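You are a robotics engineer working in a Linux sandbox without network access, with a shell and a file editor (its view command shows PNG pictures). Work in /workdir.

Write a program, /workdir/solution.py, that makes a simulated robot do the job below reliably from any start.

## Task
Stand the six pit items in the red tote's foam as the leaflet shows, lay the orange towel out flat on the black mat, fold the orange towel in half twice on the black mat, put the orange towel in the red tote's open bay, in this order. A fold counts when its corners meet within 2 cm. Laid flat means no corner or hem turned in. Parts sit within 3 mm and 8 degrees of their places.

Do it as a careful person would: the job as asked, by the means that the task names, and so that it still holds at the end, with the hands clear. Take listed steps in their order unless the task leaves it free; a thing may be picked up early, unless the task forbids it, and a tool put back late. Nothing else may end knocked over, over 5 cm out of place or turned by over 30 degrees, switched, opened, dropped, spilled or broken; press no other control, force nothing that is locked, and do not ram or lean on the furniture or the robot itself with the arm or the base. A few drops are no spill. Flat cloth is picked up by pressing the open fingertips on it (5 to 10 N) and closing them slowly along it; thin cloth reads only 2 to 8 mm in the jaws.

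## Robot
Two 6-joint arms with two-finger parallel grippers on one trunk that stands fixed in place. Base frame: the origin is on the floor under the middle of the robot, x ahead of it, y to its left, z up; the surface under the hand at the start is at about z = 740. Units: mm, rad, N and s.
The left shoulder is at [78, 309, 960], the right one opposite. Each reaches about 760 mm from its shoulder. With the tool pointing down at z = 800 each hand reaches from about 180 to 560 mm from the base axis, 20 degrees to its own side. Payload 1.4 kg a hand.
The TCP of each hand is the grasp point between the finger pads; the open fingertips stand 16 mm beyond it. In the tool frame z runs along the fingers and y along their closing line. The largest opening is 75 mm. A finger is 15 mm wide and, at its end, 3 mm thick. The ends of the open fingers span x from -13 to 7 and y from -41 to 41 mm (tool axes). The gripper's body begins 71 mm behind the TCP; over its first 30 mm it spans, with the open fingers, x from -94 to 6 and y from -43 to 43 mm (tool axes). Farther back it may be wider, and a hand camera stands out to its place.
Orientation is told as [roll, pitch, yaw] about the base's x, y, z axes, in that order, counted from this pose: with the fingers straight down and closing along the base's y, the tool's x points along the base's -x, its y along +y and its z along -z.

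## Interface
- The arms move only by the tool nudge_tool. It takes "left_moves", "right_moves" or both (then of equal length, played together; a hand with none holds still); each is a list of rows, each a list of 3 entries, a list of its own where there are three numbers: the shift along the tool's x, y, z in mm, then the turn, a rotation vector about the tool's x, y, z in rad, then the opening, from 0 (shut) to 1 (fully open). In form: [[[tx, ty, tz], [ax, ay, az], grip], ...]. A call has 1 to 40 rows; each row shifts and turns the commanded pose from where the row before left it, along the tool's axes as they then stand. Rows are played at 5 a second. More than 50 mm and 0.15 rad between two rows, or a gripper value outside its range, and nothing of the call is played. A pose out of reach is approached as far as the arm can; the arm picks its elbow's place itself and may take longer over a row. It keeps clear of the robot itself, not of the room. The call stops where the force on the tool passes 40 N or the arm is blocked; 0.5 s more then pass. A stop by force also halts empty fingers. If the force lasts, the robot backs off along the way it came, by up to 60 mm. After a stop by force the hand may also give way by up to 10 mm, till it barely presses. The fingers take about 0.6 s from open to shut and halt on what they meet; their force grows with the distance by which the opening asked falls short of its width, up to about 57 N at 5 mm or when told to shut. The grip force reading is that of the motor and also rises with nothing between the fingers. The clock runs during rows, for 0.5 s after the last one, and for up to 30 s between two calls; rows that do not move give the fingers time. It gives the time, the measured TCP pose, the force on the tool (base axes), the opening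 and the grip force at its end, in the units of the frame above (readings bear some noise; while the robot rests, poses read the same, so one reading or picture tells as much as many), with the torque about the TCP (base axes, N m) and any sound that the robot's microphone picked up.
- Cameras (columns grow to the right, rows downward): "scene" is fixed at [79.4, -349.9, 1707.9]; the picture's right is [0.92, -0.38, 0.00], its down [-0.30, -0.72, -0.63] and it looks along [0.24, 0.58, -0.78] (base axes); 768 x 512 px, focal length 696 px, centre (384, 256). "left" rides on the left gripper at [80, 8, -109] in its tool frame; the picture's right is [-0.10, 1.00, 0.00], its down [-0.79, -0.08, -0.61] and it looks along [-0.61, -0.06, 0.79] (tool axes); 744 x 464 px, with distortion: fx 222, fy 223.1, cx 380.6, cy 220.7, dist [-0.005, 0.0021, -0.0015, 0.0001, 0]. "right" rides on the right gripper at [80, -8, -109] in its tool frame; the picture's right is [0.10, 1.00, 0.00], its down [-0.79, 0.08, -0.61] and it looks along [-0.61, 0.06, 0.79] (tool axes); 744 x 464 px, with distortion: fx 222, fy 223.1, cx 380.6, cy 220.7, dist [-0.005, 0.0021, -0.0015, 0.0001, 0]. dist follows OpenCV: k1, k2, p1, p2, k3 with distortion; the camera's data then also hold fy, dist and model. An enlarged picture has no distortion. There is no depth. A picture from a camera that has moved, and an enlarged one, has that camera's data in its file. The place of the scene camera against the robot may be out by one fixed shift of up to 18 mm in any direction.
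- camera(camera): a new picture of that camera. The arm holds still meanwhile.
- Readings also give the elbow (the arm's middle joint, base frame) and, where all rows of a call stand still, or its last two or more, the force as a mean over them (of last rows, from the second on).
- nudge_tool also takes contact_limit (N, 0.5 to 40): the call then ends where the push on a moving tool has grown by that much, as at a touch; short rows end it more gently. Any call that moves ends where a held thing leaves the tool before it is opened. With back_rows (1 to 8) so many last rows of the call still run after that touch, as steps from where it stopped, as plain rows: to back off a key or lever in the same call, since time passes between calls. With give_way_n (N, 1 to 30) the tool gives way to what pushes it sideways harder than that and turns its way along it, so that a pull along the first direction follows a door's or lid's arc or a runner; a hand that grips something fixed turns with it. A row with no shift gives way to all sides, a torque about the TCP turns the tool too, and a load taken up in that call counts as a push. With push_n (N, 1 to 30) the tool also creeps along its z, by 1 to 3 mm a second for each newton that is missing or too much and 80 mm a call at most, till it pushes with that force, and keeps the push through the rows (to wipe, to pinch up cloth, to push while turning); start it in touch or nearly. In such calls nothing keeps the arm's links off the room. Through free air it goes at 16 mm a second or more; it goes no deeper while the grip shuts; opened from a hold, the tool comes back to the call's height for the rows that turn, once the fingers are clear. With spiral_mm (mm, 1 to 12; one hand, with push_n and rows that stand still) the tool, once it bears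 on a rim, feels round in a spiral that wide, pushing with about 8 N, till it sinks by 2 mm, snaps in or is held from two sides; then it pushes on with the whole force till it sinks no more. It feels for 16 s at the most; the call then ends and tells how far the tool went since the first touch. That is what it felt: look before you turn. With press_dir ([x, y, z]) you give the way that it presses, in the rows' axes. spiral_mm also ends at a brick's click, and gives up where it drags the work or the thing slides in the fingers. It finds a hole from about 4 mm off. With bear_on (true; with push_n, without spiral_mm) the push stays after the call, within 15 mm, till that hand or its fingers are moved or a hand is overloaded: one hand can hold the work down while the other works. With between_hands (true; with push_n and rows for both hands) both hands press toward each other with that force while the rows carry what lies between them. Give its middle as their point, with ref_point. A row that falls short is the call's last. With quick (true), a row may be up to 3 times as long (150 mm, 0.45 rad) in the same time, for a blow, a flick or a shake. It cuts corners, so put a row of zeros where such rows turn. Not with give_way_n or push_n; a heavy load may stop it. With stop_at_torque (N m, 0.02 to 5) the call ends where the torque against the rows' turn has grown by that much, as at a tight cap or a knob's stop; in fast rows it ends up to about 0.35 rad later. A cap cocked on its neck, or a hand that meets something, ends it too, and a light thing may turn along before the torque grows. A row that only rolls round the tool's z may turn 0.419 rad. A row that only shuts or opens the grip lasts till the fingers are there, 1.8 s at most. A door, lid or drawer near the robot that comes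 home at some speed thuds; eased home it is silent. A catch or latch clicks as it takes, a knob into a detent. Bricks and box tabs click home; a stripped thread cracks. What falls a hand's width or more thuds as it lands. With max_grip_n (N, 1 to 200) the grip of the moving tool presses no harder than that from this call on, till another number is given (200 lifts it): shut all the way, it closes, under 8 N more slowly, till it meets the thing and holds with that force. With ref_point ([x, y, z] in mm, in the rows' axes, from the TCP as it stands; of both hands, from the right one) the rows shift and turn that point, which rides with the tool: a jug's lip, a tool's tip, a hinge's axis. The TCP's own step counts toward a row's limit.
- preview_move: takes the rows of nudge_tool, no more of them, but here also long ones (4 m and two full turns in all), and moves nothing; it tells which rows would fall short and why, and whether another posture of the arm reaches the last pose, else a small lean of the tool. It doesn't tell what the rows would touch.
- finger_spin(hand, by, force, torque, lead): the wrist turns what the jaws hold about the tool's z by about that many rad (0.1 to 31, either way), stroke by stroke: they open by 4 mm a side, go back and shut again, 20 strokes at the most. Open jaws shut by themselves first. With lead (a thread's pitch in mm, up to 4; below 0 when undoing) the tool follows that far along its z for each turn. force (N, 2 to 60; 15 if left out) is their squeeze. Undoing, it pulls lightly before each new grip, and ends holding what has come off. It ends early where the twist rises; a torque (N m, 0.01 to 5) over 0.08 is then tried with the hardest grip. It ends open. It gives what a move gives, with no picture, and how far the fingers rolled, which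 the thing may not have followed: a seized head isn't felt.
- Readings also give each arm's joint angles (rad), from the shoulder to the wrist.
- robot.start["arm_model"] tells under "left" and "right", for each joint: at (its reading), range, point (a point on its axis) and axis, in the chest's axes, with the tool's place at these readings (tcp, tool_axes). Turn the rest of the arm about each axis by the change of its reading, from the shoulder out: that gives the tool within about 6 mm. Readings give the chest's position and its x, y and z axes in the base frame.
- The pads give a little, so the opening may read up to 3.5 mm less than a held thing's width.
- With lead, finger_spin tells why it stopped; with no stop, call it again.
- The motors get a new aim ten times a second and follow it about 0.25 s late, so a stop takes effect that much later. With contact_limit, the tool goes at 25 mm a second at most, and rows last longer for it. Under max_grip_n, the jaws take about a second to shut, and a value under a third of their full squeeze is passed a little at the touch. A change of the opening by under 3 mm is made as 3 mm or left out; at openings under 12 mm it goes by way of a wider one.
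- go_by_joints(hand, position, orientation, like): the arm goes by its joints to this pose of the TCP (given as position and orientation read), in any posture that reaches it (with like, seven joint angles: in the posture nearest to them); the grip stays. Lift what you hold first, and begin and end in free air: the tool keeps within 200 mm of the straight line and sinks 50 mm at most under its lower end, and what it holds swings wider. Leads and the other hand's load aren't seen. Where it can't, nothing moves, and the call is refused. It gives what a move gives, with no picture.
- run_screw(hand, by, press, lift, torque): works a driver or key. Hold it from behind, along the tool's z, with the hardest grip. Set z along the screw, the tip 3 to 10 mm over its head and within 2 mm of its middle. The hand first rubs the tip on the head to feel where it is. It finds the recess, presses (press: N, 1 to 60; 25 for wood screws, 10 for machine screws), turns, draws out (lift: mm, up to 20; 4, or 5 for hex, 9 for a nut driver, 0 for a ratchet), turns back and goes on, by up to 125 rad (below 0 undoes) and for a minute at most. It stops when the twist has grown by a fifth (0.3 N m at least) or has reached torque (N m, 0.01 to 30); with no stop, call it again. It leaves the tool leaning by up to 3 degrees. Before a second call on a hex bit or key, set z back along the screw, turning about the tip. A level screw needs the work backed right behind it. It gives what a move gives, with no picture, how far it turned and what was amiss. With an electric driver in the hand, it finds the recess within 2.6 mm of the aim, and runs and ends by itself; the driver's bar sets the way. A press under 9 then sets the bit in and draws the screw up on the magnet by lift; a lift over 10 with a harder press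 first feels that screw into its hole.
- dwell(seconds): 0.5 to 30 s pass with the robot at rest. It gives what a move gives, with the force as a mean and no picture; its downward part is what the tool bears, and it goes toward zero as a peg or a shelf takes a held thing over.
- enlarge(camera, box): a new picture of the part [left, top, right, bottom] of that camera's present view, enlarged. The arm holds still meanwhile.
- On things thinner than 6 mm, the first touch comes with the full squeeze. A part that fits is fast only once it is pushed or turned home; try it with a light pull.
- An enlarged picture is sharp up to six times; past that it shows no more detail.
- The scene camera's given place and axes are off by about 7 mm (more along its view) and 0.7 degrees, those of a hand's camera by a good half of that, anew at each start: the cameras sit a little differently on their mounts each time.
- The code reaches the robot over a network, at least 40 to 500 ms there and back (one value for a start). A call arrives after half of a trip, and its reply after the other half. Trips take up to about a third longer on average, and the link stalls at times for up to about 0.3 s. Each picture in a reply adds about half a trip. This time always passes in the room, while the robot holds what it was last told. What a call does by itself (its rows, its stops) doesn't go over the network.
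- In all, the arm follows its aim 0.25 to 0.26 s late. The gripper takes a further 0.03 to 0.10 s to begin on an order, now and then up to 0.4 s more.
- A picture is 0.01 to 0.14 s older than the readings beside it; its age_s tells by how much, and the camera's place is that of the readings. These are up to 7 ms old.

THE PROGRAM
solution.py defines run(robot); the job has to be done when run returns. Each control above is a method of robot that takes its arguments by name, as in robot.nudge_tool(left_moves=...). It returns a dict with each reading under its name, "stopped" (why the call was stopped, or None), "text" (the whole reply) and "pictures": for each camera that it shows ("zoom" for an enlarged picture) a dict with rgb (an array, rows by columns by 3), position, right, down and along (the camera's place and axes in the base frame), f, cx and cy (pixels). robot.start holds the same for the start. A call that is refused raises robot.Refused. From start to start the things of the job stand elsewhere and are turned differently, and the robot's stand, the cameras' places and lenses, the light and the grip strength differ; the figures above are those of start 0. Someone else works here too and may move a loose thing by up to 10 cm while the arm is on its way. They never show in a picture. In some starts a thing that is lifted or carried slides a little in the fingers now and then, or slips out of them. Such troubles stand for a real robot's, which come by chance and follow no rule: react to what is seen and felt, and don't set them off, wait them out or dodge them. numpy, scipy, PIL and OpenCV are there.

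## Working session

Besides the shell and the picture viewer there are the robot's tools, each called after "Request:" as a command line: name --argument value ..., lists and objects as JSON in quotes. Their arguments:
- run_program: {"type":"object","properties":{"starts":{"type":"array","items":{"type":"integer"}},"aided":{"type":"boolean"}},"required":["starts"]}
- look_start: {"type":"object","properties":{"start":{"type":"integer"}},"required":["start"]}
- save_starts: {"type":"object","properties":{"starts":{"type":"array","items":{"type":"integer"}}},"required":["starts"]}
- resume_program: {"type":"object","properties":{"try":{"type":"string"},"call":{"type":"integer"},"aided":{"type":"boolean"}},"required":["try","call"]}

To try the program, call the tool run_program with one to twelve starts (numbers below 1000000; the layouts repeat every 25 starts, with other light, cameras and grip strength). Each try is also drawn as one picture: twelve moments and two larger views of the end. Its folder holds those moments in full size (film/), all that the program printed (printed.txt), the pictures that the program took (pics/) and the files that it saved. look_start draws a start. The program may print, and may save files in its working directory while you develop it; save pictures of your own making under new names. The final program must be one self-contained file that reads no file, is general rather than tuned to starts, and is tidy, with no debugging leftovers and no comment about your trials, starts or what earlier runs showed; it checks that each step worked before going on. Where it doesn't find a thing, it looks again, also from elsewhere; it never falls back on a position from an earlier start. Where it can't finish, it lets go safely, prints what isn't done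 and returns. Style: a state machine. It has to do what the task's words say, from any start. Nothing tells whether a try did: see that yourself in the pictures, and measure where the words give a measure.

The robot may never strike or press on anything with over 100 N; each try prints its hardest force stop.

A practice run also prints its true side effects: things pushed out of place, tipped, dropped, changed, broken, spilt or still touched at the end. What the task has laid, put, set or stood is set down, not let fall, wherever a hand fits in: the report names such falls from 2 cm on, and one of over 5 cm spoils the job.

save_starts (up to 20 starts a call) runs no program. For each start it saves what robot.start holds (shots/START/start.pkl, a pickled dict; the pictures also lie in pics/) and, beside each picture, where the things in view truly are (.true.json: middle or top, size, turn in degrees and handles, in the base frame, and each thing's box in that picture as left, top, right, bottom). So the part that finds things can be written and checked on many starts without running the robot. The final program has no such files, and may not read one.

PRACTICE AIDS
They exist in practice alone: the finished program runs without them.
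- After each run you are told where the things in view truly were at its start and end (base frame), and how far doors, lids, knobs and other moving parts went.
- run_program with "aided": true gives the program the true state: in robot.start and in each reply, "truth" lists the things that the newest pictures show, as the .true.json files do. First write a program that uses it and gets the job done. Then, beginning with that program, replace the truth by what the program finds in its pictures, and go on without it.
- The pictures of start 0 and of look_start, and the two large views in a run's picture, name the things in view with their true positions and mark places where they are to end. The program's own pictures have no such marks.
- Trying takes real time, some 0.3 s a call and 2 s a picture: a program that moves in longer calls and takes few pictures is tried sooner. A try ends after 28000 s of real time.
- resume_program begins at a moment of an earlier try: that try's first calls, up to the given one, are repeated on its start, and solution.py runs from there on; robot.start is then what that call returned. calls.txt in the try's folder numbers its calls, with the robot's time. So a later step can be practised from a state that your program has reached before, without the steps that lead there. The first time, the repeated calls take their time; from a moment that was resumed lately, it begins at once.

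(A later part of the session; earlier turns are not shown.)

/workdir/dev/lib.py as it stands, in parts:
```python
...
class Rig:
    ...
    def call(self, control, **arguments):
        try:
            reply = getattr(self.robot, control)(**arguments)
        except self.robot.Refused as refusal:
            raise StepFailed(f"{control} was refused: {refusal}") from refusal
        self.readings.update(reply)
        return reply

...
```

Request:
run_program --starts '[50,51,53,56,62,63,64,65,70,72]' --aided true

```text
start 50: the program ran to its end; ended at 1463 s after 724 calls; force stops 0; side effects: none; picture: runs/075_start50/film.png
truly, at the start (base frame, mm): yellow oil bottle middle [277.0, 306.0, 781.0], turned 70.0 degrees; blue cleaner bottle middle [281.0, 365.0, 778.0], turned -3.0 degrees; clear wheel tube middle [353.0, 208.0, 766.0], turned -60.0 degrees; green battery tin middle [374.0, 275.0, 759.0], turned 177.0 degrees; purple step gauge middle [484.0, 342.0, 756.0], turned -124.0 degrees; pink grease pot middle [277.0, 222.0, 759.0], turned 105.0 degrees; orange towel middle [374.0, 511.0, 767.0], its own corners [[292.0, 547.0, 745.0], [392.0, 441.0, 745.0], [311.0, 493.0, 765.0], [467.0, 610.0, 750.0]], 22% lying open; black mat top [385.0, 410.0, 742.0], turned -90.0 degrees; red tote's open bay top [422.0, 20.0, 744.0], turned -90.0 degrees; red tote middle [375.0, 20.0, 754.0], turned -90.0 degrees; black motor box middle [290.0, -220.0, 758.0], turned 7.0 degrees; shipping label middle [458.0, -255.0, 815.0], turned -90.0 degrees; yellow wheel box middle [298.0, -295.0, 755.0], turned -4.0 degrees; label feeder middle [496.0, -255.0, 777.0], turned -90.0 degrees; white shell box middle [345.0, -380.0, 774.0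], turned 0.0 degrees
truly, at the end (base frame, mm): yellow oil bottle middle [252.0, 113.0, 793.0], turned 59.0 degrees; blue cleaner bottle middle [254.0, 63.0, 790.0], turned -23.0 degrees; clear wheel tube middle [256.0, 9.0, 778.0], turned -103.0 degrees; green battery tin middle [259.0, -57.0, 771.0], turned 92.0 degrees; purple step gauge middle [296.0, 57.0, 768.0], turned -87.0 degrees; pink grease pot middle [300.0, -38.0, 771.0], turned 64.0 degrees; orange towel middle [357.0, 434.0, 754.0], its own corners [[347.0, 600.0, 776.0], [265.0, 283.0, 745.0], [437.0, 240.0, 745.0], [353.0, 541.0, 745.0]], 44% lying open; black mat top [385.0, 410.0, 742.0], turned -90.0 degrees; red tote's open bay top [422.0, 29.0, 744.0], turned -87.0 degrees; white shell box middle [345.0, -380.0, 774.0], turned 0.0 degrees; yellow wheel box middle [298.0, -295.0, 755.0], turned -4.0 degrees; black motor box middle [290.0, -220.0, 758.0], turned 7.0 degrees; brown carton left bottom flap middle [295.0, -525.0, 748.0], turned to 0.0 degrees (shut 90.0, open 0.0); brown carton front bottom flap middle [291.0, -560.0, 742.0], turned to 0.0 degrees (shut 90.0, open 0.0); shipping label middle [458.0, -255.0, 815.0], turned -90.0 degrees; brown carton left wall middle [380.0, -525.0, 748.0], turned to 2.0 degrees (shut 90.0, open 0.0)
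truly, parts that move: brown carton left bottom flap turns from 90 (shut) to 0 (open) degrees: 0 at the start, 0 to 0 on the way, 0 at the end; brown carton front bottom flap turns from 90 (shut) to 0 (open) degrees: 0 at the start, 0 to 0 on the way, 0 at the end; brown carton left wall turns from 90 (shut) to 0 (open) degrees: 2 at the start, 2 to 2 on the way, 2 at the end; second window handle turns from 0 (shut) to 90 (open) degrees: 0 at the start, 0 to 0 on the way, 0 at the end
Setback: the left arm fell short (out of reach).
Setback: the left arm fell short (out of reach).
Setback: the right arm fell short (out of reach).
Setback: the right arm fell short (out of reach).
Setback: the towel shows no corner where one is needed.
Setback: the left arm fell short (out of reach).
Setback: the towel shows no corner where one is needed.
Setback: the right arm fell short (out of reach).
Setback: the towel shows no corner where one is needed.
Not done: lay the towel flat; fold the towel; fold the towel again; put the towel in the bay.
real 2718 s

start 51: the program ran to its end; ended at 1500 s after 797 calls; force stops 0; side effects: none; picture: runs/075_start51/film.png
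truly, at the start (base frame, mm): yellow oil bottle middle [413.0, 93.0, 781.0], turned 48.0 degrees; blue cleaner bottle middle [525.0, 49.0, 778.0], turned -31.0 degrees; clear wheel tube middle [455.0, 0.0, 766.0], turned -134.0 degrees; green battery tin middle [492.0, 180.0, 759.0], turned -11.0 degrees; purple step gauge middle [408.0, 18.0, 756.0], turned -91.0 degrees; pink grease pot middle [289.0, 36.0, 759.0], turned -20.0 degrees; orange towel middle [433.0, 266.0, 767.0], its own corners [[349.0, 308.0, 745.0], [451.0, 195.0, 745.0], [368.0, 248.0, 761.0], [529.0, 362.0, 749.0]], 22% lying open; black mat top [435.0, 160.0, 742.0], turned -90.0 degrees; red tote's open bay top [471.0, -230.0, 744.0], turned -90.0 degrees; black motor box middle [340.0, -470.0, 758.0], turned 7.0 degrees; yellow wheel box middle [348.0, -545.0, 755.0], turned -4.0 degrees; shipping label middle [508.0, -505.0, 815.0], turned -90.0 degrees; red tote middle [425.0, -230.0, 754.0], turned -90.0 degrees; white shell box middle [395.0, -630.0, 774.0], turned 0.0 degrees; label feeder middle [546.0, -505.0, 777.0], turned -90.0 degrees; brown carton left bottom flap middle [345.0, -775.0, 748.0], turned to 0.0 degrees (shut 90.0, open 0.0)
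truly, at the end (base frame, mm): yellow oil bottle middle [310.0, -131.0, 795.0], turned -175.0 degrees; blue cleaner bottle middle [308.0, -188.0, 790.0], turned -62.0 degrees; clear wheel tube middle [307.0, -243.0, 778.0], turned -89.0 degrees; green battery tin middle [307.0, -309.0, 771.0], turned 90.0 degrees; purple step gauge middle [349.0, -196.0, 768.0], turned -90.0 degrees; pink grease pot middle [348.0, -291.0, 771.0], turned -80.0 degrees; orange towel middle [488.0, 96.0, 750.0], its own corners [[587.0, 197.0, 751.0], [310.0, 242.0, 752.0], [332.0, -26.0, 747.0], [664.0, -11.0, 774.0]], 70% lying open; black mat top [435.0, 160.0, 742.0], turned -90.0 degrees; red tote's open bay top [474.0, -231.0, 744.0], turned -90.0 degrees; pit kit leaflet middle [790.0, -152.0, 873.0], turned -96.0 degrees; red tote middle [427.0, -231.0, 754.0], turned -90.0 degrees
truly, parts that move: brown carton left bottom flap turns from 90 (shut) to 0 (open) degrees: 0 at the start, 0 to 0 on the way, 0 at the end; second window handle turns from 0 (shut) to 90 (open) degrees: 0 at the start, 0 to 0 on the way, 0 at the end
Setback: the towel shows no corner where one is needed.
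Setback: the towel shows no corner where one is needed.
Setback: the towel shows no corner where one is needed.
Setback: the towel shows no corner where one is needed.
Setback: the towel shows no corner where one is needed.
Setback: the towel shows no corner where one is needed.
Setback: the towel shows no corner where one is needed.
Setback: the towel shows no corner where one is needed.
Setback: the corners of the fold do not meet.
Not done: lay the towel flat; fold the towel; fold the towel again; put the towel in the bay.
real 2719 s

start 53: the program ran to its end; ended at 1445 s after 798 calls; force stops 0; side effects: none; picture: runs/075_start53/film.png
truly, at the start (base frame, mm): yellow oil bottle middle [509.0, 101.0, 781.0], turned -39.0 degrees; blue cleaner bottle middle [441.0, 123.0, 778.0], turned 15.0 degrees; clear wheel tube middle [567.0, 47.0, 766.0], turned -61.0 degrees; green battery tin middle [308.0, 168.0, 759.0], turned 118.0 degrees; purple step gauge middle [334.0, -5.0, 756.0], turned 116.0 degrees; pink grease pot middle [354.0, 104.0, 759.0], turned -4.0 degrees; orange towel middle [467.0, 226.0, 769.0], its own corners [[385.0, 270.0, 745.0], [477.0, 152.0, 745.0], [413.0, 222.0, 804.0], [565.0, 315.0, 745.0]], 21% lying open; black mat top [435.0, 160.0, 742.0], turned -90.0 degrees; red tote's open bay top [471.0, -230.0, 744.0], turned -90.0 degrees; red tote middle [425.0, -230.0, 754.0], turned -90.0 degrees
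truly, at the end (base frame, mm): yellow oil bottle middle [304.0, -137.0, 793.0], turned -100.0 degrees; blue cleaner bottle middle [305.0, -188.0, 790.0], turned 163.0 degrees; clear wheel tube middle [304.0, -242.0, 778.0], turned -104.0 degrees; green battery tin middle [303.0, -308.0, 771.0], turned -91.0 degrees; purple step gauge middle [347.0, -195.0, 768.0], turned -91.0 degrees; pink grease pot middle [347.0, -290.0, 771.0], turned -58.0 degrees; orange towel middle [503.0, 142.0, 749.0], its own corners [[472.0, 341.0, 745.0], [464.0, -45.0, 745.0], [517.0, -61.0, 749.0], [486.0, 317.0, 751.0]], 56% lying open; black mat top [435.0, 160.0, 742.0], turned -90.0 degrees; red tote's open bay top [471.0, -231.0, 744.0], turned -90.0 degrees; red tote middle [424.0, -230.0, 754.0], turned -90.0 degrees; pit kit leaflet middle [740.0, -164.0, 873.0], turned -87.0 degrees
truly, parts that move: second window handle turns from 0 (shut) to 90 (open) degrees: 0 at the start, 0 to 0 on the way, 0 at the end
Setback: the towel shows no corner where one is needed.
Setback: the corners of the fold do not meet.
Not done: fold the towel; fold the towel again; put the towel in the bay.
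real 2725 s

start 56: the program ran to its end; ended at 515 s after 387 calls; force stops 0; side effects: none; picture: runs/075_start56/film.png
truly, at the start (base frame, mm): yellow oil bottle middle [468.0, -137.0, 781.0], turned 44.0 degrees; blue cleaner bottle middle [479.0, -77.0, 778.0], turned -105.0 degrees; clear wheel tube middle [402.0, -82.0, 766.0], turned -17.0 degrees; green battery tin middle [443.0, -27.0, 759.0], turned -45.0 degrees; purple step gauge middle [341.0, -36.0, 756.0], turned 45.0 degrees; pink grease pot middle [556.0, -104.0, 759.0], turned -19.0 degrees; orange towel middle [626.0, 98.0, 767.0], its own corners [[593.0, 181.0, 745.0], [589.0, 35.0, 745.0], [568.0, 129.0, 765.0], [761.0, 102.0, 750.0]], 22% lying open; black mat top [562.0, 18.0, 742.0], turned -135.0 degrees; red tote's open bay top [312.0, -284.0, 744.0], turned -135.0 degrees; red tote middle [279.0, -251.0, 754.0], turned -135.0 degrees; pit kit leaflet middle [575.0, -389.0, 873.0], turned -131.0 degrees; shipping label middle [144.0, -504.0, 815.0], turned -135.0 degrees
truly, at the end (base frame, mm): yellow oil bottle middle [288.0, -115.0, 793.0], turned 178.0 degrees; blue cleaner bottle middle [252.0, -151.0, 790.0], turned -90.0 degrees; clear wheel tube middle [214.0, -189.0, 778.0], turned -32.0 degrees; green battery tin middle [169.0, -234.0, 777.0], turned 45.0 degrees; purple step gauge middle [277.0, -186.0, 768.0], turned -135.0 degrees; pink grease pot middle [206.0, -257.0, 775.0], turned 116.0 degrees; orange towel middle [626.0, 98.0, 767.0], its own corners [[593.0, 181.0, 745.0], [589.0, 35.0, 745.0], [568.0, 129.0, 765.0], [761.0, 102.0, 750.0]], 22% lying open; black mat top [562.0, 18.0, 742.0], turned -135.0 degrees; red tote's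 open bay top [341.0, -298.0, 744.0], turned -135.0 degrees; red tote middle [308.0, -266.0, 754.0], turned -135.0 degrees; pit kit leaflet middle [575.0, -389.0, 873.0], turned -131.0 degrees; shipping label middle [144.0, -504.0, 815.0], turned -135.0 degrees; label feeder middle [171.0, -531.0, 777.0], turned -135.0 degrees
Setback: the pink grease pot is nowhere to be seen.
Setback: the pink grease pot is nowhere to be seen.
Not done: stand the pink grease pot in the foam; lay the towel flat; fold the towel; fold the towel again; put the towel in the bay.
real 800 s

start 62: the program ran to its end; ended at 754 s after 491 calls; force stops 1, the hardest at 40 N; side effects: none; picture: runs/075_start62/film.png
truly, at the start (base frame, mm): yellow oil bottle middle [522.0, 83.0, 781.0], turned -64.0 degrees; blue cleaner bottle middle [415.0, 115.0, 778.0], turned -91.0 degrees; clear wheel tube middle [547.0, 0.0, 766.0], turned -122.0 degrees; green battery tin middle [401.0, 41.0, 759.0], turned 177.0 degrees; purple step gauge middle [373.0, -43.0, 757.0], turned 172.0 degrees; pink grease pot middle [657.0, 134.0, 759.0], turned -145.0 degrees; orange towel middle [544.0, 270.0, 767.0], its own corners [[461.0, 312.0, 745.0], [560.0, 198.0, 745.0], [480.0, 254.0, 768.0], [639.0, 365.0, 753.0]], 22% lying open; black mat top [535.0, 160.0, 742.0], turned -90.0 degrees; red tote's open bay top [571.0, -230.0, 744.0], turned -90.0 degrees; red tote middle [525.0, -230.0, 754.0], turned -90.0 degrees
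truly, at the end (base frame, mm): yellow oil bottle middle [409.0, -145.0, 793.0], turned -97.0 degrees; blue cleaner bottle middle [410.0, -196.0, 790.0], turned -16.0 degrees; clear wheel tube middle [409.0, -250.0, 778.0], turned -138.0 degrees; green battery tin middle [408.0, -315.0, 771.0], turned 89.0 degrees; purple step gauge middle [451.0, -202.0, 768.0], turned -91.0 degrees; pink grease pot middle [451.0, -297.0, 771.0], turned 141.0 degrees; orange towel middle [573.0, -242.0, 756.0], its own corners [[516.0, -154.0, 769.0], [521.0, -140.0, 747.0], [518.0, -141.0, 752.0], [518.0, -139.0, 766.0]], 27% lying open; black mat top [535.0, 160.0, 742.0], turned -90.0 degrees; red tote's open bay top [575.0, -239.0, 744.0], turned -91.0 degrees; red tote middle [529.0, -239.0, 754.0], turned -91.0 degrees; black motor box middle [440.0, -470.0, 758.0], turned 7.0 degrees; shipping label middle [608.0, -505.0, 815.0], turned -90.0 degrees; label feeder middle [646.0, -505.0, 777.0], turned -90.0 degrees; yellow wheel box middle [448.0, -545.0, 755.0], turned -4.0 degrees; white shell box middle [495.0, -630.0, 774.0], turned 0.0 degrees; pit kit leaflet middle [876.0, -86.0, 873.0], turned -89.0 degrees
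truly, parts that move: second window handle turns from 0 (shut) to 90 (open) degrees: 0 at the start, 0 to 0 on the way, 0 at the end
The pit kit is packed.
real 1530 s

start 63: the program ran to its end; ended at 801 s after 548 calls; force stops 0; side effects: pit towel is still touched; picture: runs/075_start63/film.png
truly, at the start (base frame, mm): yellow oil bottle middle [401.0, -118.0, 781.0], turned -67.0 degrees; blue cleaner bottle middle [475.0, -156.0, 778.0], turned -69.0 degrees; clear wheel tube middle [430.0, -252.0, 766.0], turned -56.0 degrees; green battery tin middle [634.0, -163.0, 759.0], turned -132.0 degrees; purple step gauge middle [498.0, -80.0, 756.0], turned 131.0 degrees; pink grease pot middle [486.0, -276.0, 759.0], turned 135.0 degrees; orange towel middle [626.0, -44.0, 767.0], its own corners [[593.0, 39.0, 745.0], [589.0, -106.0, 745.0], [568.0, -13.0, 765.0], [761.0, -40.0, 750.0]], 22% lying open; black mat top [562.0, -124.0, 742.0], turned -135.0 degrees; red tote's open bay top [312.0, -425.0, 744.0], turned -135.0 degrees; red tote middle [279.0, -392.0, 754.0], turned -135.0 degrees
truly, at the end (base frame, mm): yellow oil bottle middle [289.0, -256.0, 793.0], turned -83.0 degrees; blue cleaner bottle middle [253.0, -291.0, 790.0], turned -85.0 degrees; clear wheel tube middle [215.0, -328.0, 778.0], turned -26.0 degrees; purple step gauge middle [279.0, -325.0, 768.0], turned -136.0 degrees; orange towel middle [297.0, -388.0, 771.0], its own corners [[489.0, -327.0, 745.0], [290.0, -347.0, 773.0], [249.0, -442.0, 800.0], [382.0, -460.0, 747.0]], 34% lying open; black mat top [562.0, -124.0, 742.0], turned -135.0 degrees; red tote's open bay top [341.0, -439.0, 744.0], turned -135.0 degrees; red tote middle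 [309.0, -406.0, 754.0], turned -135.0 degrees
Setback: the towel shows no corner where one is needed.
Setback: the towel shows no corner where one is needed.
Setback: the towel is not in sight.
Setback: the towel is not in sight.
Setback: the towel is not in sight.
Setback: the towel is not in sight.
Setback: the towel is not in sight.
Setback: the towel is not in sight.
Setback: the towel is not in sight.
Setback: the towel is not in sight.
Setback: the towel is not in sight.
Setback: the towel is not in sight.
Setback: the towel is not in sight.
Setback: the towel is not in sight.
Setback: the towel is not in sight.
Setback: the towel is not in sight.
Setback: the towel is not in sight.
Setback: the towel is not in sight.
Setback: the towel is not in sight.
Setback: the towel is not in sight.
Not done: lay the towel flat; fold the towel; fold the towel again; put the towel in the bay.
real 1776 s

start 64: the program ran to its end; ended at 799 s after 493 calls; force stops 1, the hardest at 40 N; side effects: none; picture: runs/075_start64/film.png
truly, at the start (base frame, mm): yellow oil bottle middle [531.0, 49.0, 781.0], turned 57.0 degrees; blue cleaner bottle middle [443.0, 7.0, 778.0], turned 1.0 degrees; clear wheel tube middle [421.0, 168.0, 766.0], turned 63.0 degrees; green battery tin middle [557.0, 152.0, 759.0], turned -42.0 degrees; purple step gauge middle [338.0, 11.0, 756.0], turned 28.0 degrees; pink grease pot middle [446.0, 85.0, 759.0], turned -35.0 degrees; orange towel middle [488.0, 307.0, 767.0], its own corners [[401.0, 343.0, 745.0], [510.0, 238.0, 745.0], [424.0, 279.0, 765.0], [575.0, 411.0, 750.0]], 22% lying open; black mat top [485.0, 210.0, 742.0], turned -90.0 degrees; red tote's open bay top [521.0, -180.0, 744.0], turned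 -90.0 degrees; red tote middle [475.0, -180.0, 754.0], turned -90.0 degrees
truly, at the end (base frame, mm): yellow oil bottle middle [355.0, -91.0, 793.0], turned -125.0 degrees; blue cleaner bottle middle [357.0, -141.0, 790.0], turned -14.0 degrees; clear wheel tube middle [356.0, -196.0, 778.0], turned 21.0 degrees; green battery tin middle [356.0, -261.0, 771.0], turned -90.0 degrees; purple step gauge middle [398.0, -149.0, 768.0], turned -90.0 degrees; pink grease pot middle [398.0, -243.0, 771.0], turned -64.0 degrees; orange towel middle [512.0, -176.0, 756.0], its own corners [[449.0, -79.0, 747.0], [450.0, -92.0, 766.0], [451.0, -79.0, 759.0], [448.0, -78.0, 753.0]], 25% lying open; black mat top [485.0, 210.0, 742.0], turned -90.0 degrees; red tote's open bay top [523.0, -183.0, 744.0], turned -90.0 degrees; red tote middle [476.0, -183.0, 754.0], turned -90.0 degrees; black motor box middle [390.0, -420.0, 758.0], turned 7.0 degrees; shipping label middle [558.0, -455.0, 815.0], turned -90.0 degrees; label feeder middle [596.0, -455.0, 777.0], turned -90.0 degrees; yellow wheel box middle [398.0, -495.0, 755.0], turned -4.0 degrees; pit kit leaflet middle [768.0, -100.0, 873.0], turned -93.0 degrees; white shell box middle [445.0, -580.0, 774.0], turned 0.0 degrees
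The pit kit is packed.
real 1642 s

start 65: the program ran to its end; ended at 446 s after 347 calls; force stops 0; side effects: none; picture: runs/075_start65/film.png
truly, at the start (base frame, mm): yellow oil bottle middle [396.0, 13.0, 781.0], turned -159.0 degrees; blue cleaner bottle middle [287.0, 155.0, 778.0], turned 130.0 degrees; clear wheel tube middle [504.0, 9.0, 766.0], turned -54.0 degrees; green battery tin middle [305.0, -3.0, 759.0], turned 90.0 degrees; purple step gauge middle [400.0, 111.0, 756.0], turned -40.0 degrees; pink grease pot middle [321.0, 73.0, 759.0], turned -103.0 degrees; orange towel middle [351.0, 302.0, 768.0], its own corners [[266.0, 341.0, 745.0], [369.0, 232.0, 745.0], [288.0, 283.0, 767.0], [444.0, 395.0, 745.0]], 22% lying open; black mat top [385.0, 210.0, 742.0], turned -90.0 degrees; red tote's open bay top [421.0, -180.0, 744.0], turned -90.0 degrees; black motor box middle [290.0, -420.0, 758.0], turned 7.0 degrees; shipping label middle [458.0, -455.0, 815.0], turned -90.0 degrees; yellow wheel box middle [298.0, -495.0, 755.0], turned -4.0 degrees; white shell box middle [345.0, -580.0, 774.0], turned 0.0 degrees; label feeder middle [496.0, -455.0, 777.0], turned -90.0 degrees; red tote middle [375.0, -180.0, 754.0], turned -90.0 degrees; brown carton left bottom flap middle [295.0, -725.0, 748.0], turned to 0.0 degrees (shut 90.0, open 0.0)
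truly, at the end (base frame, mm): yellow oil bottle middle [238.0, -145.0, 793.0], turned -163.0 degrees; blue cleaner bottle middle [224.0, -195.0, 793.0], turned 93.0 degrees; clear wheel tube middle [228.0, -248.0, 778.0], turned -150.0 degrees; green battery tin middle [221.0, -315.0, 771.0], turned 84.0 degrees; purple step gauge middle [275.0, -207.0, 768.0], turned -96.0 degrees; pink grease pot middle [265.0, -301.0, 771.0], turned -154.0 degrees; orange towel middle [351.0, 302.0, 768.0], its own corners [[266.0, 341.0, 745.0], [369.0, 232.0, 745.0], [288.0, 283.0, 767.0], [444.0, 395.0, 745.0]], 22% lying open; black mat top [385.0, 210.0, 742.0], turned -90.0 degrees; red tote's open bay top [394.0, -255.0, 744.0], turned -96.0 degrees; red tote middle [348.0, -250.0, 754.0], turned -96.0 degrees; black motor box middle [290.0, -420.0, 758.0], turned 7.0 degrees; shipping label middle [458.0, -455.0, 815.0], turned -90.0 degrees; yellow wheel box middle [298.0, -495.0, 755.0], turned -4.0 degrees; label feeder middle [496.0, -455.0, 777.0], turned -90.0 degrees; white shell box middle [345.0, -580.0, 774.0], turned 0.0 degrees; pit kit leaflet middle [709.0, -62.0, 873.0], turned -98.0 degrees
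truly, parts that move: brown carton left bottom flap turns from 90 (shut) to 0 (open) degrees: 0 at the start, 0 to 0 on the way, 0 at the end
Setback: the clear wheel tube sits badly in the fingers.
Setback: the blue cleaner bottle is nowhere to be seen.
Setback: the blue cleaner bottle is nowhere to be seen.
Not done: stand the blue cleaner bottle in the foam; lay the towel flat; fold the towel; fold the towel again; put the towel in the bay.
real 760 s

start 70: the program ran to its end; ended at 1349 s after 821 calls; force stops 0; side effects: none; picture: runs/075_start70/film.png
truly, at the start (base frame, mm): yellow oil bottle middle [543.0, -394.0, 781.0], turned -125.0 degrees; blue cleaner bottle middle [449.0, -311.0, 778.0], turned -6.0 degrees; clear wheel tube middle [299.0, -308.0, 766.0], turned 149.0 degrees; green battery tin middle [365.0, -380.0, 759.0], turned -121.0 degrees; purple step gauge middle [352.0, -235.0, 756.0], turned -132.0 degrees; pink grease pot middle [437.0, -438.0, 759.0], turned 127.0 degrees; orange towel middle [524.0, -179.0, 767.0], its own corners [[483.0, -95.0, 745.0], [493.0, -245.0, 745.0], [463.0, -153.0, 766.0], [659.0, -166.0, 754.0]], 22% lying open; black mat top [491.0, -265.0, 742.0], turned -135.0 degrees; red tote's open bay top [242.0, -567.0, 744.0], turned -135.0 degrees; red tote middle [209.0, -534.0, 754.0], turned -135.0 degrees
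truly, at the end (base frame, mm): yellow oil bottle middle [191.0, -421.0, 793.0], turned 162.0 degrees; blue cleaner bottle middle [155.0, -456.0, 790.0], turned -96.0 degrees; clear wheel tube middle [117.0, -495.0, 778.0], turned 74.0 degrees; green battery tin middle [71.0, -542.0, 771.0], turned 45.0 degrees; purple step gauge middle [180.0, -490.0, 768.0], turned -135.0 degrees; pink grease pot middle [113.0, -558.0, 771.0], turned 65.0 degrees; orange towel middle [443.0, -365.0, 764.0], its own corners [[411.0, -373.0, 745.0], [379.0, -319.0, 791.0], [281.0, -388.0, 744.0], [498.0, -343.0, 752.0]], 24% lying open; black mat top [491.0, -265.0, 742.0], turned -135.0 degrees; red tote's open bay top [244.0, -603.0, 744.0], turned -135.0 degrees; pit kit leaflet middle [559.0, -622.0, 873.0], turned -144.0 degrees
Setback: the towel shows no corner where one is needed.
Setback: the towel shows no corner where one is needed.
Setback: the towel shows no corner where one is needed.
Not done: lay the towel flat; fold the towel; fold the towel again; put the towel in the bay.
real 2748 s

start 72: the program ran to its end; ended at 1496 s after 808 calls; force stops 0; side effects: none; picture: runs/075_start72/film.png
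truly, at the start (base frame, mm): yellow oil bottle middle [371.0, 128.0, 781.0], turned 161.0 degrees; blue cleaner bottle middle [332.0, 16.0, 778.0], turned -89.0 degrees; clear wheel tube middle [401.0, -13.0, 766.0], turned 45.0 degrees; green battery tin middle [463.0, 108.0, 759.0], turned 49.0 degrees; purple step gauge middle [531.0, 18.0, 756.0], turned -176.0 degrees; pink grease pot middle [337.0, 73.0, 759.0], turned -98.0 degrees; orange towel middle [484.0, 262.0, 767.0], its own corners [[401.0, 302.0, 745.0], [501.0, 190.0, 745.0], [419.0, 240.0, 765.0], [580.0, 358.0, 750.0]], 22% lying open; black mat top [435.0, 160.0, 742.0], turned -90.0 degrees; red tote's open bay top [471.0, -230.0, 744.0], turned -90.0 degrees; red tote middle [425.0, -230.0, 754.0], turned -90.0 degrees
truly, at the end (base frame, mm): yellow oil bottle middle [305.0, -138.0, 793.0], turned -140.0 degrees; blue cleaner bottle middle [304.0, -188.0, 790.0], turned -104.0 degrees; clear wheel tube middle [305.0, -242.0, 778.0], turned 17.0 degrees; green battery tin middle [304.0, -307.0, 771.0], turned -90.0 degrees; purple step gauge middle [347.0, -194.0, 768.0], turned -90.0 degrees; pink grease pot middle [347.0, -289.0, 771.0], turned -158.0 degrees; orange towel middle [409.0, -29.0, 768.0], its own corners [[420.0, -157.0, 751.0], [395.0, 9.0, 746.0], [380.0, -97.0, 743.0], [466.0, -83.0, 753.0]], 22% lying open; black mat top [435.0, 160.0, 742.0], turned -90.0 degrees; red tote's open bay top [471.0, -230.0, 744.0], turned -90.0 degrees
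Setback: the towel shows no corner where one is needed.
Setback: the towel shows no corner where one is needed.
Setback: the corners of the fold do not meet.
Setback: the towel shows no corner where one is needed.
Setback: the towel shows no corner where one is needed.
Setback: the corners of the fold do not meet.
Not done: lay the towel flat; fold the towel; fold the towel again; put the towel in the bay.
real 2773 s
```

```bash
cd /workdir/dev; for s in 50 51 53; do ./T 075_start$s 200 | sed -n '/STATE inspect/,$p' | grep -v "STATE inspect\|STATE choose\|^TOWEL\|steered\|PINCH\|corner \[\|NEAT\|LAY" | sed 's/ call.*//;s/STATE //' | tr '\n' ' ' | sed 's/ BOX/\n/g' | cut -c1-260; echo; echo ==== ; done
```

```text
 0.23 [ 19 107] [215 190] (-8,-18 1.1) (-74,83 7.1T) (-94,148 4.6T) (-91,173 6.3) (-37,203 5.0) (26,224 2.2) (85,217 8.8) trail 
 0.38 [-34 42] [397 158] (-39,-158 0.0) (-143,-119 0.0) (-87,204 0.0T) (51,65 5.4T) take_pair  SPAN 368.4 draw_out 
 0.45 [ 69 -15] [434 179] (-4,-225 0.0T) (87,200 7.3) (145,187 12.2) (181,147 5.1) (136,-218 1.3) trail Setback: the right arm fell short (out of reach). recover 
 0.37 [ 3 -62] [153 428] (217,-151 13.9T) (31,-168 4.7) trail 
 0.46 [-46 -76] [229 373] (-86,-185 6.2) (-171,90 4.6) (-137,101 0.0T) (143,-39 6.9) (148,-108 8.4) trail 
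 0.48 [-71 2] [460 198] (-66,-229 1.7T) (-169,-33 13.1) (14,239 6.0) (31,-172 9.3) take_pair  SPAN 377.88 draw_out 
 0.67 [ 93 -69] [422 264] (-85,71 0.3T) (152,170 0.9T) (168,-259 12.0) (129,-280 10.5) take_pair  SPAN 348.51 draw_out Setback: the right arm fell short (out of reach). recover 
 0.42 [ 62 -25] [268 401] (23,-15 10.7) (-6,-28 11.2) (-136,24 4.8) (14,-171 11.3) trail Setback: the towel shows no corner where one is needed. recover 
 0.37 [53 -3] [185 387] (-69,-164 2.0T) (-82,-137 2.6) (30,101 2.5) (200,118 1.5) (3,-161 13.1) trail 
 0.37 [-81 26] [361 159] (-160,-139 3.2) (15,185 5.3) (48,101 3.9) (-109,-144 0.0T) take_pair  SPAN 422.06 draw_out 
 0.55 [ 48 -12] [460 231] (-69,-99 0.1T) (-28,90 0.8T) (150,219 1.9) take_pair  SPAN 214.74 draw_out 
 0.74 [ 31 -99] [279 361] (-151,-225 0.0T) (-141,-17 1.1) (208,26 1.3) take_pair  SPAN 306.38 draw_out Setback: the left arm fell short (out of reach). recover 
 0.40 [ 84 -33] [221 346] (-100,46 2.6) (155,63 5.8) (13,-161 9.9) trail Setback: the towel shows no corner where one is needed. recover 
 0.32 [79 3] [193 293] (-5,-125 6.0) (13,76 3.5) (161,95 4.1) (100,-104 5.9) trail 
 0.35 [-30 80] [397 157] (-119,-100 0.0T) (-30,292 1.1) (67,112 8.1) (37,90 6.2T) (-64,-98 3.3) trail 
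 0.43 [ 4 10] [447 153] (-73,-204 0.0T) (-156,-119 11.6) (82,223 3.0) (109,206 1.2T) (60,-47 10.7) (-7,-164 0.0T) take_pair  SPAN 170.18 draw_out Setback: the right arm fell short (out of reach). recover 
 0.28 [10 21] [314 175] (2,-147 8.5) (-37,-139 8.1T) (-88,58 1.4T) (-101,84 7.9) (-10,183 3.8) (93,51 8.1) trail 
 0.47 [-20 22] [417 176] (-58,-184 0.0T) (-128,-53 0.0T) (6,229 7.4) (27,-168 10.0) take_pair Setback: the towel shows no corner where one is needed. recover 
 0.43 [-25 -3] [328 189] (-83,-155 15.0) (-108,-118 2.4) (-122,56 0.0T) (36,162 12.0) (73,-101 0.3) (48,-165 3.2) trail Not done: lay the towel flat; fold the towel; fold the towel again; put the towel in the bay. 

====

 0.22 [ 33 108] [204 193] (-1,-17 1.3) (-67,130 7.3) (-92,146 22.4T) (-31,193 3.8) (40,225 1.5) (101,208 9.4T) trail 
 0.30 [ 35 -23] [369 134] (-128,-116 5.5T) (55,113 1.6) (112,128 11.6) (169,110 9.6) (116,-31 0.4T) (-58,-179 1.6) take_pair  SPAN 368.25 draw_out 
 0.50 [80 43] [425 215] (91,-118 7.6T) (-42,157 0.0T) (109,260 0.0T) (166,255 1.2) (176,-166 9.5) take_pair  SPAN 292.97 draw_out 
 0.30 [ 98 -67] [346 155] (81,-242 4.4) (48,-201 19.0T) (36,86 13.8) (80,110 5.1T) (191,88 1.5) (158,-219 4.0) trail 
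 0.43 [-14 31] [339 202] (23,-98 0.4T) (-109,-20 0.1T) (-159,125 12.4) (170,-25 0.6) (86,-109 0.0T) take_pair  SPAN 345.15 draw_out 
 0.42 [ 52 -49] [402 190] (35,-245 10.1) (-17,106 0.6T) (180,128 1.0) (97,-257 2.5) trail 
 0.44 [ 45 -34] [140 415] (-138,-113 2.4) (153,152 0.1T) (219,89 3.7) (-59,-228 3.2T) take_pair  SPAN 387.0 draw_out 
 0.66 [110 -8] [456 249] (76,-255 0.0T) (-55,121 0.0T) (204,-195 4.9) take_pair  SPAN 340.92 lay_out 
 0.96 [-5 -1] [399 284] (-143,-194 0.4T) (-148,191 0.3T) (128,200 0.2T) (129,-199 0.0T) take_hem lay_under bring_back check_folds 
 0.42 [ 72 -25] [405 128] (27,-225 2.0T) (-12,170 8.3) (116,181 0.0) (147,-223 1.0)  GAP survey pairs [[-37,-2,6],[-9,-23,13]] at [ 61 -221 3] take_end Setback: the towel shows no corner where one is needed. recover check_folds 
 0.41 [ 72 -25] [405 128] (27,-223 1.2T) (-11,170 7.4) (115,178 0.0) (146,-223 1.3)  GAP survey pairs [[-37,-2,6],[-9,-23,13]] at [ 61 -221 3] take_end Setback: the towel shows no corner where one is needed. recover check_folds 
 0.42 [ 72 -25] [405 128] (27,-223 1.2T) (-11,170 8.0) (116,181 0.0) (146,-223 1.0)  GAP survey pairs [[-37,-2,6],[-9,-23,13]] at [ 61 -221 3] take_end Setback: the towel shows no corner where one is needed. recover check_folds 
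 0.42 [ 72 -25] [405 128] (27,-224 1.9T) (115,181 0.0) (146,-223 0.7)  GAP survey pairs [[-37,-2,6],[-9,-23,13]] at [ 61 -221 3] take_end Setback: the towel shows no corner where one is needed. recover check_folds 
 0.42 [ 72 -25] [405 128] (27,-225 1.6T) (-11,170 8.7) (116,181 0.0) (147,-223 1.2)  GAP survey pairs [[-37,-2,6],[-9,-23,13]] at [ 61 -221 3] take_end Setback: the towel shows no corner where one is needed. recover check_folds 
 0.42 [ 72 -25] [405 128] (27,-223 1.3T) (115,181 0.3) (146,-223 1.2)  GAP survey pairs [[-37,-2,6],[-9,-23,13]] at [ 61 -221 3] take_end Setback: the towel shows no corner where one is needed. recover check_folds 
 0.42 [ 72 -25] [405 128] (27,-225 1.7T) (-11,170 6.9) (115,181 0.1) (145,-223 1.0)  GAP survey pairs [[-37,-2,6],[-9,-23,13]] at [ 61 -221 3] take_end Setback: the towel shows no corner where one is needed. recover check_folds 
 0.41 [ 72 -25] [405 128] (27,-223 1.3T) (-11,170 7.2) (115,178 0.0) (146,-223 0.3)  GAP survey pairs [[-37,-2,6],[-9,-23,13]] at [ 61 -221 3] take_end carry_over Setback: the towel shows no corner where one is needed. recover check_folds 
 0.23 [50 60] [184 191] (15,-32 1.3) (-41,59 12.7T) (-38,121 2.6) (13,153 6.8T) (151,148 0.7) (130,-13 1.2)  GAP survey 112 [[-10,-8,15],[-64,-93,16],[-67,-70,36]] at [ 31 154 3] Setback: the corners of the fold do not meet. recover 
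 0.23 [57 60] [187 188] (15,-33 10.8) (-39,65 20.5T) (-28,122 3.0) (14,154 7.0T) (154,149 0.8) (141,-14 2.1) trail 
 0.43 [ 12 -47] [406 150] (-0,-262 3.5) (-122,-169 9.3T) (54,150 2.9T) (158,110 1.9) take_pair  SPAN 325.38 draw_out 
 0.53 [113 68] [404 158] (56,-133 10.3T) (35,261 0.0T) (191,269 2.5) (194,-131 2.6) take_pair  SPAN 335.37 draw_out 
 0.37 [113 -62] [389 148] (33,-248 2.3) (123,134 3.9) (210,121 15.2) (180,-1 5.9T) (168,-239 0.1T) (111,-254 2.5) trail 
 0.45 [ 8 -45] [433 176] (-164,-185 1.7) (-187,-132 7.7T) (132,140 29.2T) (128,-46 3.1) (-34,-224 2.3T) take_pair  SPAN 433.54 draw_out 
 0.55 [76 9] [447 251] (-50,-84 0.0T) (21,113 0.0T) (191,238 2.4) (165,-214 2.7) take_pair  SPAN 458.55 draw_out 
 0.55 [ 17 -16] [465 234] (-104,-111 0.0T) (-69,32 0.0T) (142,212 31.7) take_pair  SPAN 205.62 draw_out Not done: lay the towel flat; fold the towel; fold the towel again; put the towel in the bay. 

====

 0.24 [62 69] [194 191] (12,-40 25.9) (-34,49 5.6) (-34,89 8.0) (-56,110 27.4T) (18,154 4.7) (77,180 1.4) (130,164 9.1T) (152,41 1.9) trail 
 0.36 [ 38 -43] [416 161] (-26,-267 15.5) (-45,-19 5.9) (135,135 2.0) (174,117 7.6T) take_pair  SPAN 280.31 draw_out 
 0.73 [ 54 -77] [390 285] (-51,-255 0.7T) (-42,138 0.0T) (233,95 6.6) (121,-245 9.5) take_pair  SPAN 329.4 lay_out 
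 0.96 [-6 -9] [397 285] (-154,-199 0.9T) (-141,185 0.6T) (133,186 0.0T) (122,-208 1.0T) take_hem lay_under bring_back check_folds 
 0.47 [ 84 -22] [398 137] (57,-221 1.2T) (-19,160 5.6T) (114,187 0.1) (190,-205 0.0)  GAP survey pairs [[1,1,8],[7,-8,7]] at [ 56 -226 3] take_end carry_over Setback: the towel shows no corner where one is needed. recover check_folds 
 0.34 [36 43] [245 226] (-78,22 0.0T) (-23,98 2.4T) (-18,129 3.4) (8,163 7.7T) (142,172 0.3) (152,-2 5.3) (17,-84 2.8)  GAP survey pairs [[85,145,0],[31,65,4]] at [-78 20 3] Setback: the corners of the fold do not meet. recover 
 0.35 [39 42] [250 231] (22,-86 2.9) (-77,21 0.0T) (-20,98 2.5T) (8,165 10.7T) (146,172 0.8) (155,-5 3.5) take_pair  SPAN 390.18 draw_out 
 0.57 [ 5 -29] [428 247] (-140,-79 0.2T) (11,114 5.3T) (29,151 0.5T) (160,150 1.5) take_pair  SPAN 210.69 draw_out 
 0.82 [ 60 -66] [280 373] (-142,-177 0.0T) (-97,100 0.0T) (227,46 1.9) take_pair  SPAN 299.94 draw_out 
 0.70 [ 38 -24] [354 298] (-127,-80 3.8) (-50,186 0.0T) (195,109 19.5) (137,-231 15.3T) take_pair  SPAN 227.03 draw_out 
 0.64 [ 93 -138] [361 255] (-63,-303 17.4) (16,34 3.0) (198,-266 2.5) (196,-269 2.7) (88,-304 3.7) trail 
 0.44 [ 19 -46] [450 151] (-43,-253 10.1) (-150,-203 0.5T) (112,109 10.7) (160,125 1.9T) (193,107 3.6) trail 
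 0.39 [-9 -9] [450 168] (-31,-118 2.6) (-63,-49 1.1T) (-128,185 2.0T) (113,-212 6.2) take_pair  SPAN 209.46 draw_out 
 0.82 [ 77 -78] [288 352] (-107,-196 0.0T) (-81,81 0.0T) take_pair  SPAN 212.36 draw_out 
 0.87 [ 38 -95] [285 392] (-151,-233 0.0T) (-157,48 0.4T) (195,46 1.4) take_pair  SPAN 308.55 draw_out 
 0.72 [ 46 -24] [361 301] (-32,194 0.0T) (185,119 2.5) (132,-246 3.4) trail 
 0.57 [ 12 -64] [461 184] (-125,-253 0.0T) (-167,-169 1.7) (12,75 2.6) (154,118 1.2T) (201,12 2.4) take_pair  SPAN 437.6 draw_out 
 0.55 [20 19] [422 235] (-123,-47 0.0T) (-30,95 0.3T) (152,199 2.0T) (188,182 3.7) take_pair  SPAN 227.02 draw_out 
 0.84 [ 5 -123] [280 364] (-178,7 0.3T) (195,-250 0.8) take_pair  SPAN 353.92 draw_out 
 0.84 [ 36 -23] [410 274] (-135,-179 2.0) (-2,212 1.5) (230,83 1.8) (104,-231 1.9T) take_pair  SPAN 336.67 draw_out 
 0.71 [ 65 -45] [419 229] (-56,-232 0.4T) (2,162 0.0T) (226,128 1.8) (122,-253 1.5) take_pair  SPAN 319.79 lay_out 
 0.96 [-12 0] [398 285] (-162,-188 1.5T) (-145,198 1.2T) (126,195 0.0T) (108,-204 0.0T) take_hem lay_under Not done: fold the towel; fold the towel again; put the towel in the bay. 

====
```

```bash
cd /workdir/dev; cat > V <<'E'
#!/bin/bash
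for s in "$@"; do echo "==== $s"; ./T $s 200 | sed -n '/STATE inspect/,$p' | grep -v "STATE inspect\|STATE choose\|^TOWEL\|steered\|PINCH\|corner \[\|NEAT\|LAY" | sed 's/ call.*//;s/STATE //' | tr '\n' ' ' | sed 's/ BOX/\n/g' | sed -E 's/ \(-?[0-9]+,-?[0-9]+ ([3-9]|[0-9][0-9])\.[0-9]\)//g' | awk '$0!=p{print} {p=$0}'| cut -c1-260; done
E
chmod +x V; ./V 075_start62 075_start64 075_start63 075_start70 075_start72 | cut -c1-230
```

```text
==== 075_start62
 0.25 [ 45 111] [209 195] (-55,90 9.5T) (-80,151 21.6T) (52,228 1.6) trail 
 0.55 [-25 -9] [427 228] (-66,-224 1.5T) (-149,-10 2.5) (73,182 1.5) (112,164 2.1T) take_pair  SPAN 273.89 draw_out 
 0.58 [ 36 -37] [316 271] (-31,-224 0.5T) (-131,32 0.0T) (138,-169 0.4) take_pair  SPAN 207.31 draw_out 
 0.82 [ 35 -121] [280 395] (-159,10 0.0T) take_pair  SPAN 312.1 draw_out 
 0.73 [-19 -21] [359 269] (-120,-217 0.3T) (121,-182 2.7) take_pair  SPAN 295.66 draw_out 
 0.75 [33 28] [396 236] (-93,-158 0.0T) (-47,235 0.6T) (132,-177 1.6) take_pair  SPAN 327.94 lay_out 
 0.95 [-11 -4] [400 284] (-145,-191 0.0T) (-157,183 3.3T) (113,200 0.0T) (126,-202 0.0T) take_hem lay_under bring_back check_folds 
 0.47 [ 44 -10] [405 146] (-23,-196 0.0T) (-19,195 6.4T) (121,191 0.0)  GAP survey pairs [[-4,6,8],[-7,-13,4]] at [ -24 -203 3] take_end carry_over check_folds 
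 0.21 [40 81] [196 134] (-29,-16 2.9) (-25,180 5.9T) (108,179 1.8) (106,-9 0.2)  GAP survey 14 [[-6,-6,2],[-1,-14,24],[-3,-4,25]] at [-22 181 3] take_ridge draw_into_bay check_bay 
 0.22 [ 41 -406] [200 136] (-29,-498 0.0) (-14,-299 4.7T) (121,-317 1.1) (102,-496 1.9)  GAP survey 15 [[-3,-1,5],[-3,1,19],[-5,-14,22]] at [ -14 -300 5] The pit kit is packed. 
==== 075_start64
 0.24 [ 36 101] [210 193] (17,-26 0.2) (-89,133 17.1T) (37,223 2.3) trail 
 0.36 [ 9 -18] [401 140] (-164,-134 2.9T) (59,132 0.0T) (-60,-179 2.4T) take_pair  SPAN 437.71 draw_out 
 0.61 [ 50 -36] [485 245] (-47,-153 0.0T) (-52,17 0.0T) take_pair  SPAN 215.34 draw_out 
 0.68 [ 28 -88] [274 406] (-185,-160 0.0T) (-162,-19 1.9) take_pair  SPAN 320.05 draw_out 
 0.85 [-3 16] [398 282] (-127,-186 0.0T) (-129,213 0.0T) (144,-160 1.4T) take_pair  SPAN 337.28 lay_out 
 0.97 [-8 2] [399 282] (-149,-191 0.0T) (-149,199 0.0T) (127,201 0.8T) (127,-199 0.6T) take_hem lay_under bring_back check_folds 
 0.47 [ 31 -14] [404 144] (-33,-206 1.2T) (-40,187 0.0T) (99,191 0.1)  GAP survey pairs [[-7,8,0],[0,-2,9]] at [ -29 -209 7] take_end carry_over check_folds 
 0.23 [29 77] [195 143] (-41,-21 0.0) (-43,170 2.2T) (101,169 0.0) (95,-7 0.9)  GAP survey 12 [[-1,0,6],[0,-3,19],[4,-11,22]] at [-42 173 3] take_ridge draw_into_bay check_bay 
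 0.23 [ 33 -389] [200 145] (-37,-487 1.5) (-37,-292 3.0T) (110,-294 1.1) (98,-478 1.7)  GAP survey 14 [[-1,1,6],[2,0,12],[1,-13,19]] at [ -36 -289 5] The pit kit is packed. 
==== 075_start63
 0.22 [ 2 106] [230 184] (-73,85 4.9T) trail 
 0.37 [-21 74] [414 134] (83,-107 8.8T) (29,-87 2.9) (-87,50 1.2T) take_pair  SPAN 431.3 draw_out 
 0.59 [16 3] [470 252] (10,-114 0.0T) (-142,4 0.0T) (-52,216 1.7) (229,-133 2.2T) take_pair  SPAN 424.87 draw_out 
 0.57 [-24 -63] [500 219] (-55,-192 0.0T) (-178,-42 0.0T) take_pair  SPAN 202.69 draw_out 
 0.89 [ 15 -39] [408 282] (-170,-193 0.0T) (-48,189 0.6T) (177,133 2.9) take_pair  SPAN 316.97 draw_out 
 0.77 [-56 -11] [401 252] (-104,-231 0.0T) take_pair Setback: the towel shows no corner where one is needed. recover 
 0.56 [-27 130] [497 241] (-165,141 4.6T) trail Setback: the towel shows no corner where one is needed. recover Setback: the towel is not in sight. recover Setback: the towel is not in sight. recover Setback: the towel is not in s
==== 075_start70
 0.22 [-9 97] [218 194] (-24,-32 1.2) (-100,62 3.1T) (-127,124 9.9T) trail 
 0.47 [ 50 -56] [372 207] (-132,52 0.0T) (-3,119 0.0T) (152,-211 1.1) take_pair  SPAN 253.57 draw_out 
 0.84 [43 85] [402 280] (-43,-139 0.0T) (108,298 0.6T) take_pair  SPAN 324.4 draw_out 
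 0.80 [-16 82] [425 281] (-100,-131 0.0T) (-182,258 0.0T) (44,296 1.1) take_pair  SPAN 457.47 draw_out 
 0.56 [40 50] [460 219] (-52,-154 0.0T) (156,-27 2.5) (166,-159 0.6) take_pair  SPAN 335.64 draw_out 
 0.82 [-38 82] [437 279] (-118,-124 0.1T) (19,309 2.3) take_pair  SPAN 206.17 draw_out 
 0.75 [ 9 26] [382 274] (-168,-115 0.0T) (-44,222 1.1) (102,-165 0.0T) take_pair  SPAN 216.85 lay_out 
 0.97 [-34 23] [402 276] (-182,213 0.3T) (95,227 0.0T) (112,-168 0.3T) take_hem Setback: the towel shows no corner where one is needed. recover 
 0.97 [-34 23] [401 276] (-182,213 0.3T) (94,227 0.3T) (111,-168 0.4T) take_hem Setback: the towel shows no corner where one is needed. recover 
 0.97 [-34 23] [401 277] (-182,213 0.3T) (95,228 0.5T) (111,-168 0.3T) take_hem Setback: the towel shows no corner where one is needed. recover 
 0.97 [-34 22] [402 277] (-182,213 0.2T) (94,227 0.2T) (112,-168 0.3T) take_pair  SPAN 222.58 draw_out 
 0.96 [19 38] [404 278] (-174,-97 0.0T) (-49,267 1.4T) (207,184 1.9T) (84,-197 0.0T) take_pair  SPAN 221.28 lay_out 
 0.97 [-33 13] [406 280] (-151,-202 0.0T) (85,224 0.3T) (119,-174 0.0T) take_pair  SPAN 229.44 lay_out 
 0.97 [-39 13] [402 279] (-186,198 0.0T) (91,219 2.5T) (111,-182 0.0T) take_pair  SPAN 462.2 draw_out 
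 0.61 [28 24] [443 273] (-79,-172 0.0T) (-104,-19 2.1T) (195,-172 0.3T) take_pair  SPAN 336.86 draw_out 
 0.80 [-43 59] [443 265] (-89,-153 0.7T) take_pair  SPAN 333.69 draw_out 
 0.80 [-22 62] [451 261] (-59,-146 0.6T) trail 
 0.51 [ 17 -11] [187 428] (-10,124 2.5) trail 
 0.39 [ 4 -72] [399 142] (-173,25 1.0) (-65,101 0.4T) (158,-200 2.8) trail 
 0.39 [ 12 -98] [418 155] (-149,43 2.4) (-109,70 0.8T) (-9,75 1.6) (193,-230 9.4T) trail 
 0.49 [ 17 -25] [173 458] (-180,94 2.4) (-153,117 2.4) (-36,122 0.7T) (185,-50 0.4T) (159,-219 2.3T) take_pair  SPAN 454.19 draw_out 
 0.44 [-14 17] [204 502] (-45,-93 0.0T) (-134,20 2.4T) (-152,238 19.2T) trail 
 0.38 [ 53 -37] [188 346] (125,-210 12.0T) (-8,-109 28.7T) (-92,-34 0.0T) take_pair  SPAN 308.44 Not done: lay the towel flat; fold the towel; fold the towel again; put the towel in the bay. 
==== 075_start72
 0.24 [ 84 103] [210 193] (54,-22 0.6) (-38,142 16.6T) (93,224 2.5) trail 
 0.43 [ 28 -11] [387 163] (-128,-130 0.6T) (58,173 0.0T) (115,-28 1.3T) (-33,-206 0.0) take_pair  SPAN 325.96 draw_out 
 0.53 [ 50 -36] [399 218] (-125,-152 0.0T) (147,131 1.5T) (63,-264 2.2) take_pair Setback: the towel shows no corner where one is needed. recover 
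 0.53 [ 50 -36] [400 218] (-125,-152 0.0T) (147,130 1.5T) take_pair  SPAN 438.87 draw_out 
 0.47 [125 46] [388 223] (-59,-57 0.0T) (123,270 1.8T) take_pair  SPAN 334.31 draw_out 
 0.79 [ 39 -37] [398 254] (-130,-191 0.0T) (5,185 0.0T) take_pair  SPAN 359.4 lay_out 
 0.97 [ -7 -12] [401 284] (-142,-205 0.0T) (-153,180 0.2T) (126,191 0.0T) (132,-210 0.4T) take_hem lay_under bring_back check_folds 
 0.47 [ 84 -23] [401 141] (33,-224 0.7T) (4,171 2.2T) (138,179 0.0) (170,-216 0.0)  GAP survey pairs [[2,-10,1],[1,19,-9]] at [ 33 -221 3] take_end carry_over Setback: the towel shows no corner where one is needed. recover check_f
 0.24 [66 71] [178 190] (18,-26 0.5) (-37,134 0.3) (151,155 0.0) (154,13 0.7)  GAP survey 107 [[-5,-16,6],[-24,-105,16],[-42,-82,19]] at [ 14 155 3] Setback: the corners of the fold do not meet. recover 
 0.25 [77 79] [178 193] (24,-27 0.2) (-30,137 0.0) (156,157 1.1) (161,13 1.9) take_pair Setback: the towel shows no corner where one is needed. recover 
 0.24 [67 -5] [178 190] (16,-108 1.4) (-41,49 0.0) (149,71 1.7) (150,-72 1.1) trail 
 0.42 [ 56 -23] [175 388] (-62,-181 0.3) (-99,-138 2.6) take_pair  SPAN 388.88 draw_out 
 0.62 [124 -15] [391 227] (-26,145 0.0T) (192,200 0.7) (105,-221 1.6T) take_pair  SPAN 393.02 draw_out 
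 0.49 [58 12] [438 225] (-0,-153 0.0T) (-49,103 0.0T) take_pair  SPAN 338.24 draw_out 
 0.81 [ 25 -20] [413 245] (-149,-165 0.0T) (-1,209 0.0T) (206,129 1.2) take_pair  SPAN 338.15 lay_out 
 0.96 [-8 6] [398 284] (-152,-186 0.2T) (-147,207 0.0T) (125,203 0.0T) (123,-195 0.3T) take_hem lay_under bring_back check_folds 
 0.47 [ 81 -17] [398 144] (34,-214 4.9T) (4,177 3.7T) (140,183 0.0) (164,-211 1.6)  GAP survey pairs [[4,-6,3],[3,10,-17]] at [ 33 -217 3] take_end carry_over Setback: the towel shows no corner where one is needed. recover check_f
 0.25 [62 46] [238 165] (-22,-1 18.2T) (9,159 1.8T) (151,161 0.5) (24,-75 2.7)  GAP survey pairs [[-36,-163,0],[31,-68,156]] at [ 11 160 3] Setback: the corners of the fold do not meet. recover 
 0.27 [63 50] [235 173] (-28,-6 0.1T) (-5,131 1.0T) (155,163 1.9) (45,-67 1.9) trail 
 0.31 [127 7] [223 233] (14,-108 24.0T) (16,2 0.0T) (0,92 6.2T) (140,120 1.9) trail 
 0.34 [ 76 -15] [157 313] (-89,-61 0.0T) (226,-1 2.0) trail 
 0.42 [ 32 -21] [433 188] (-73,-213 0.0T) (-109,-122 0.8T) (-30,64 0.0T) (182,143 0.0T) take_pair  SPAN 338.66 draw_out 
 0.83 [ 36 -28] [401 280] (-153,-173 0.0T) (-17,202 0.0T) (191,127 1.0) take_pair  SPAN 328.02 Not done: lay the towel flat; fold the towel; fold the towel again; put the towel in the bay. 
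```

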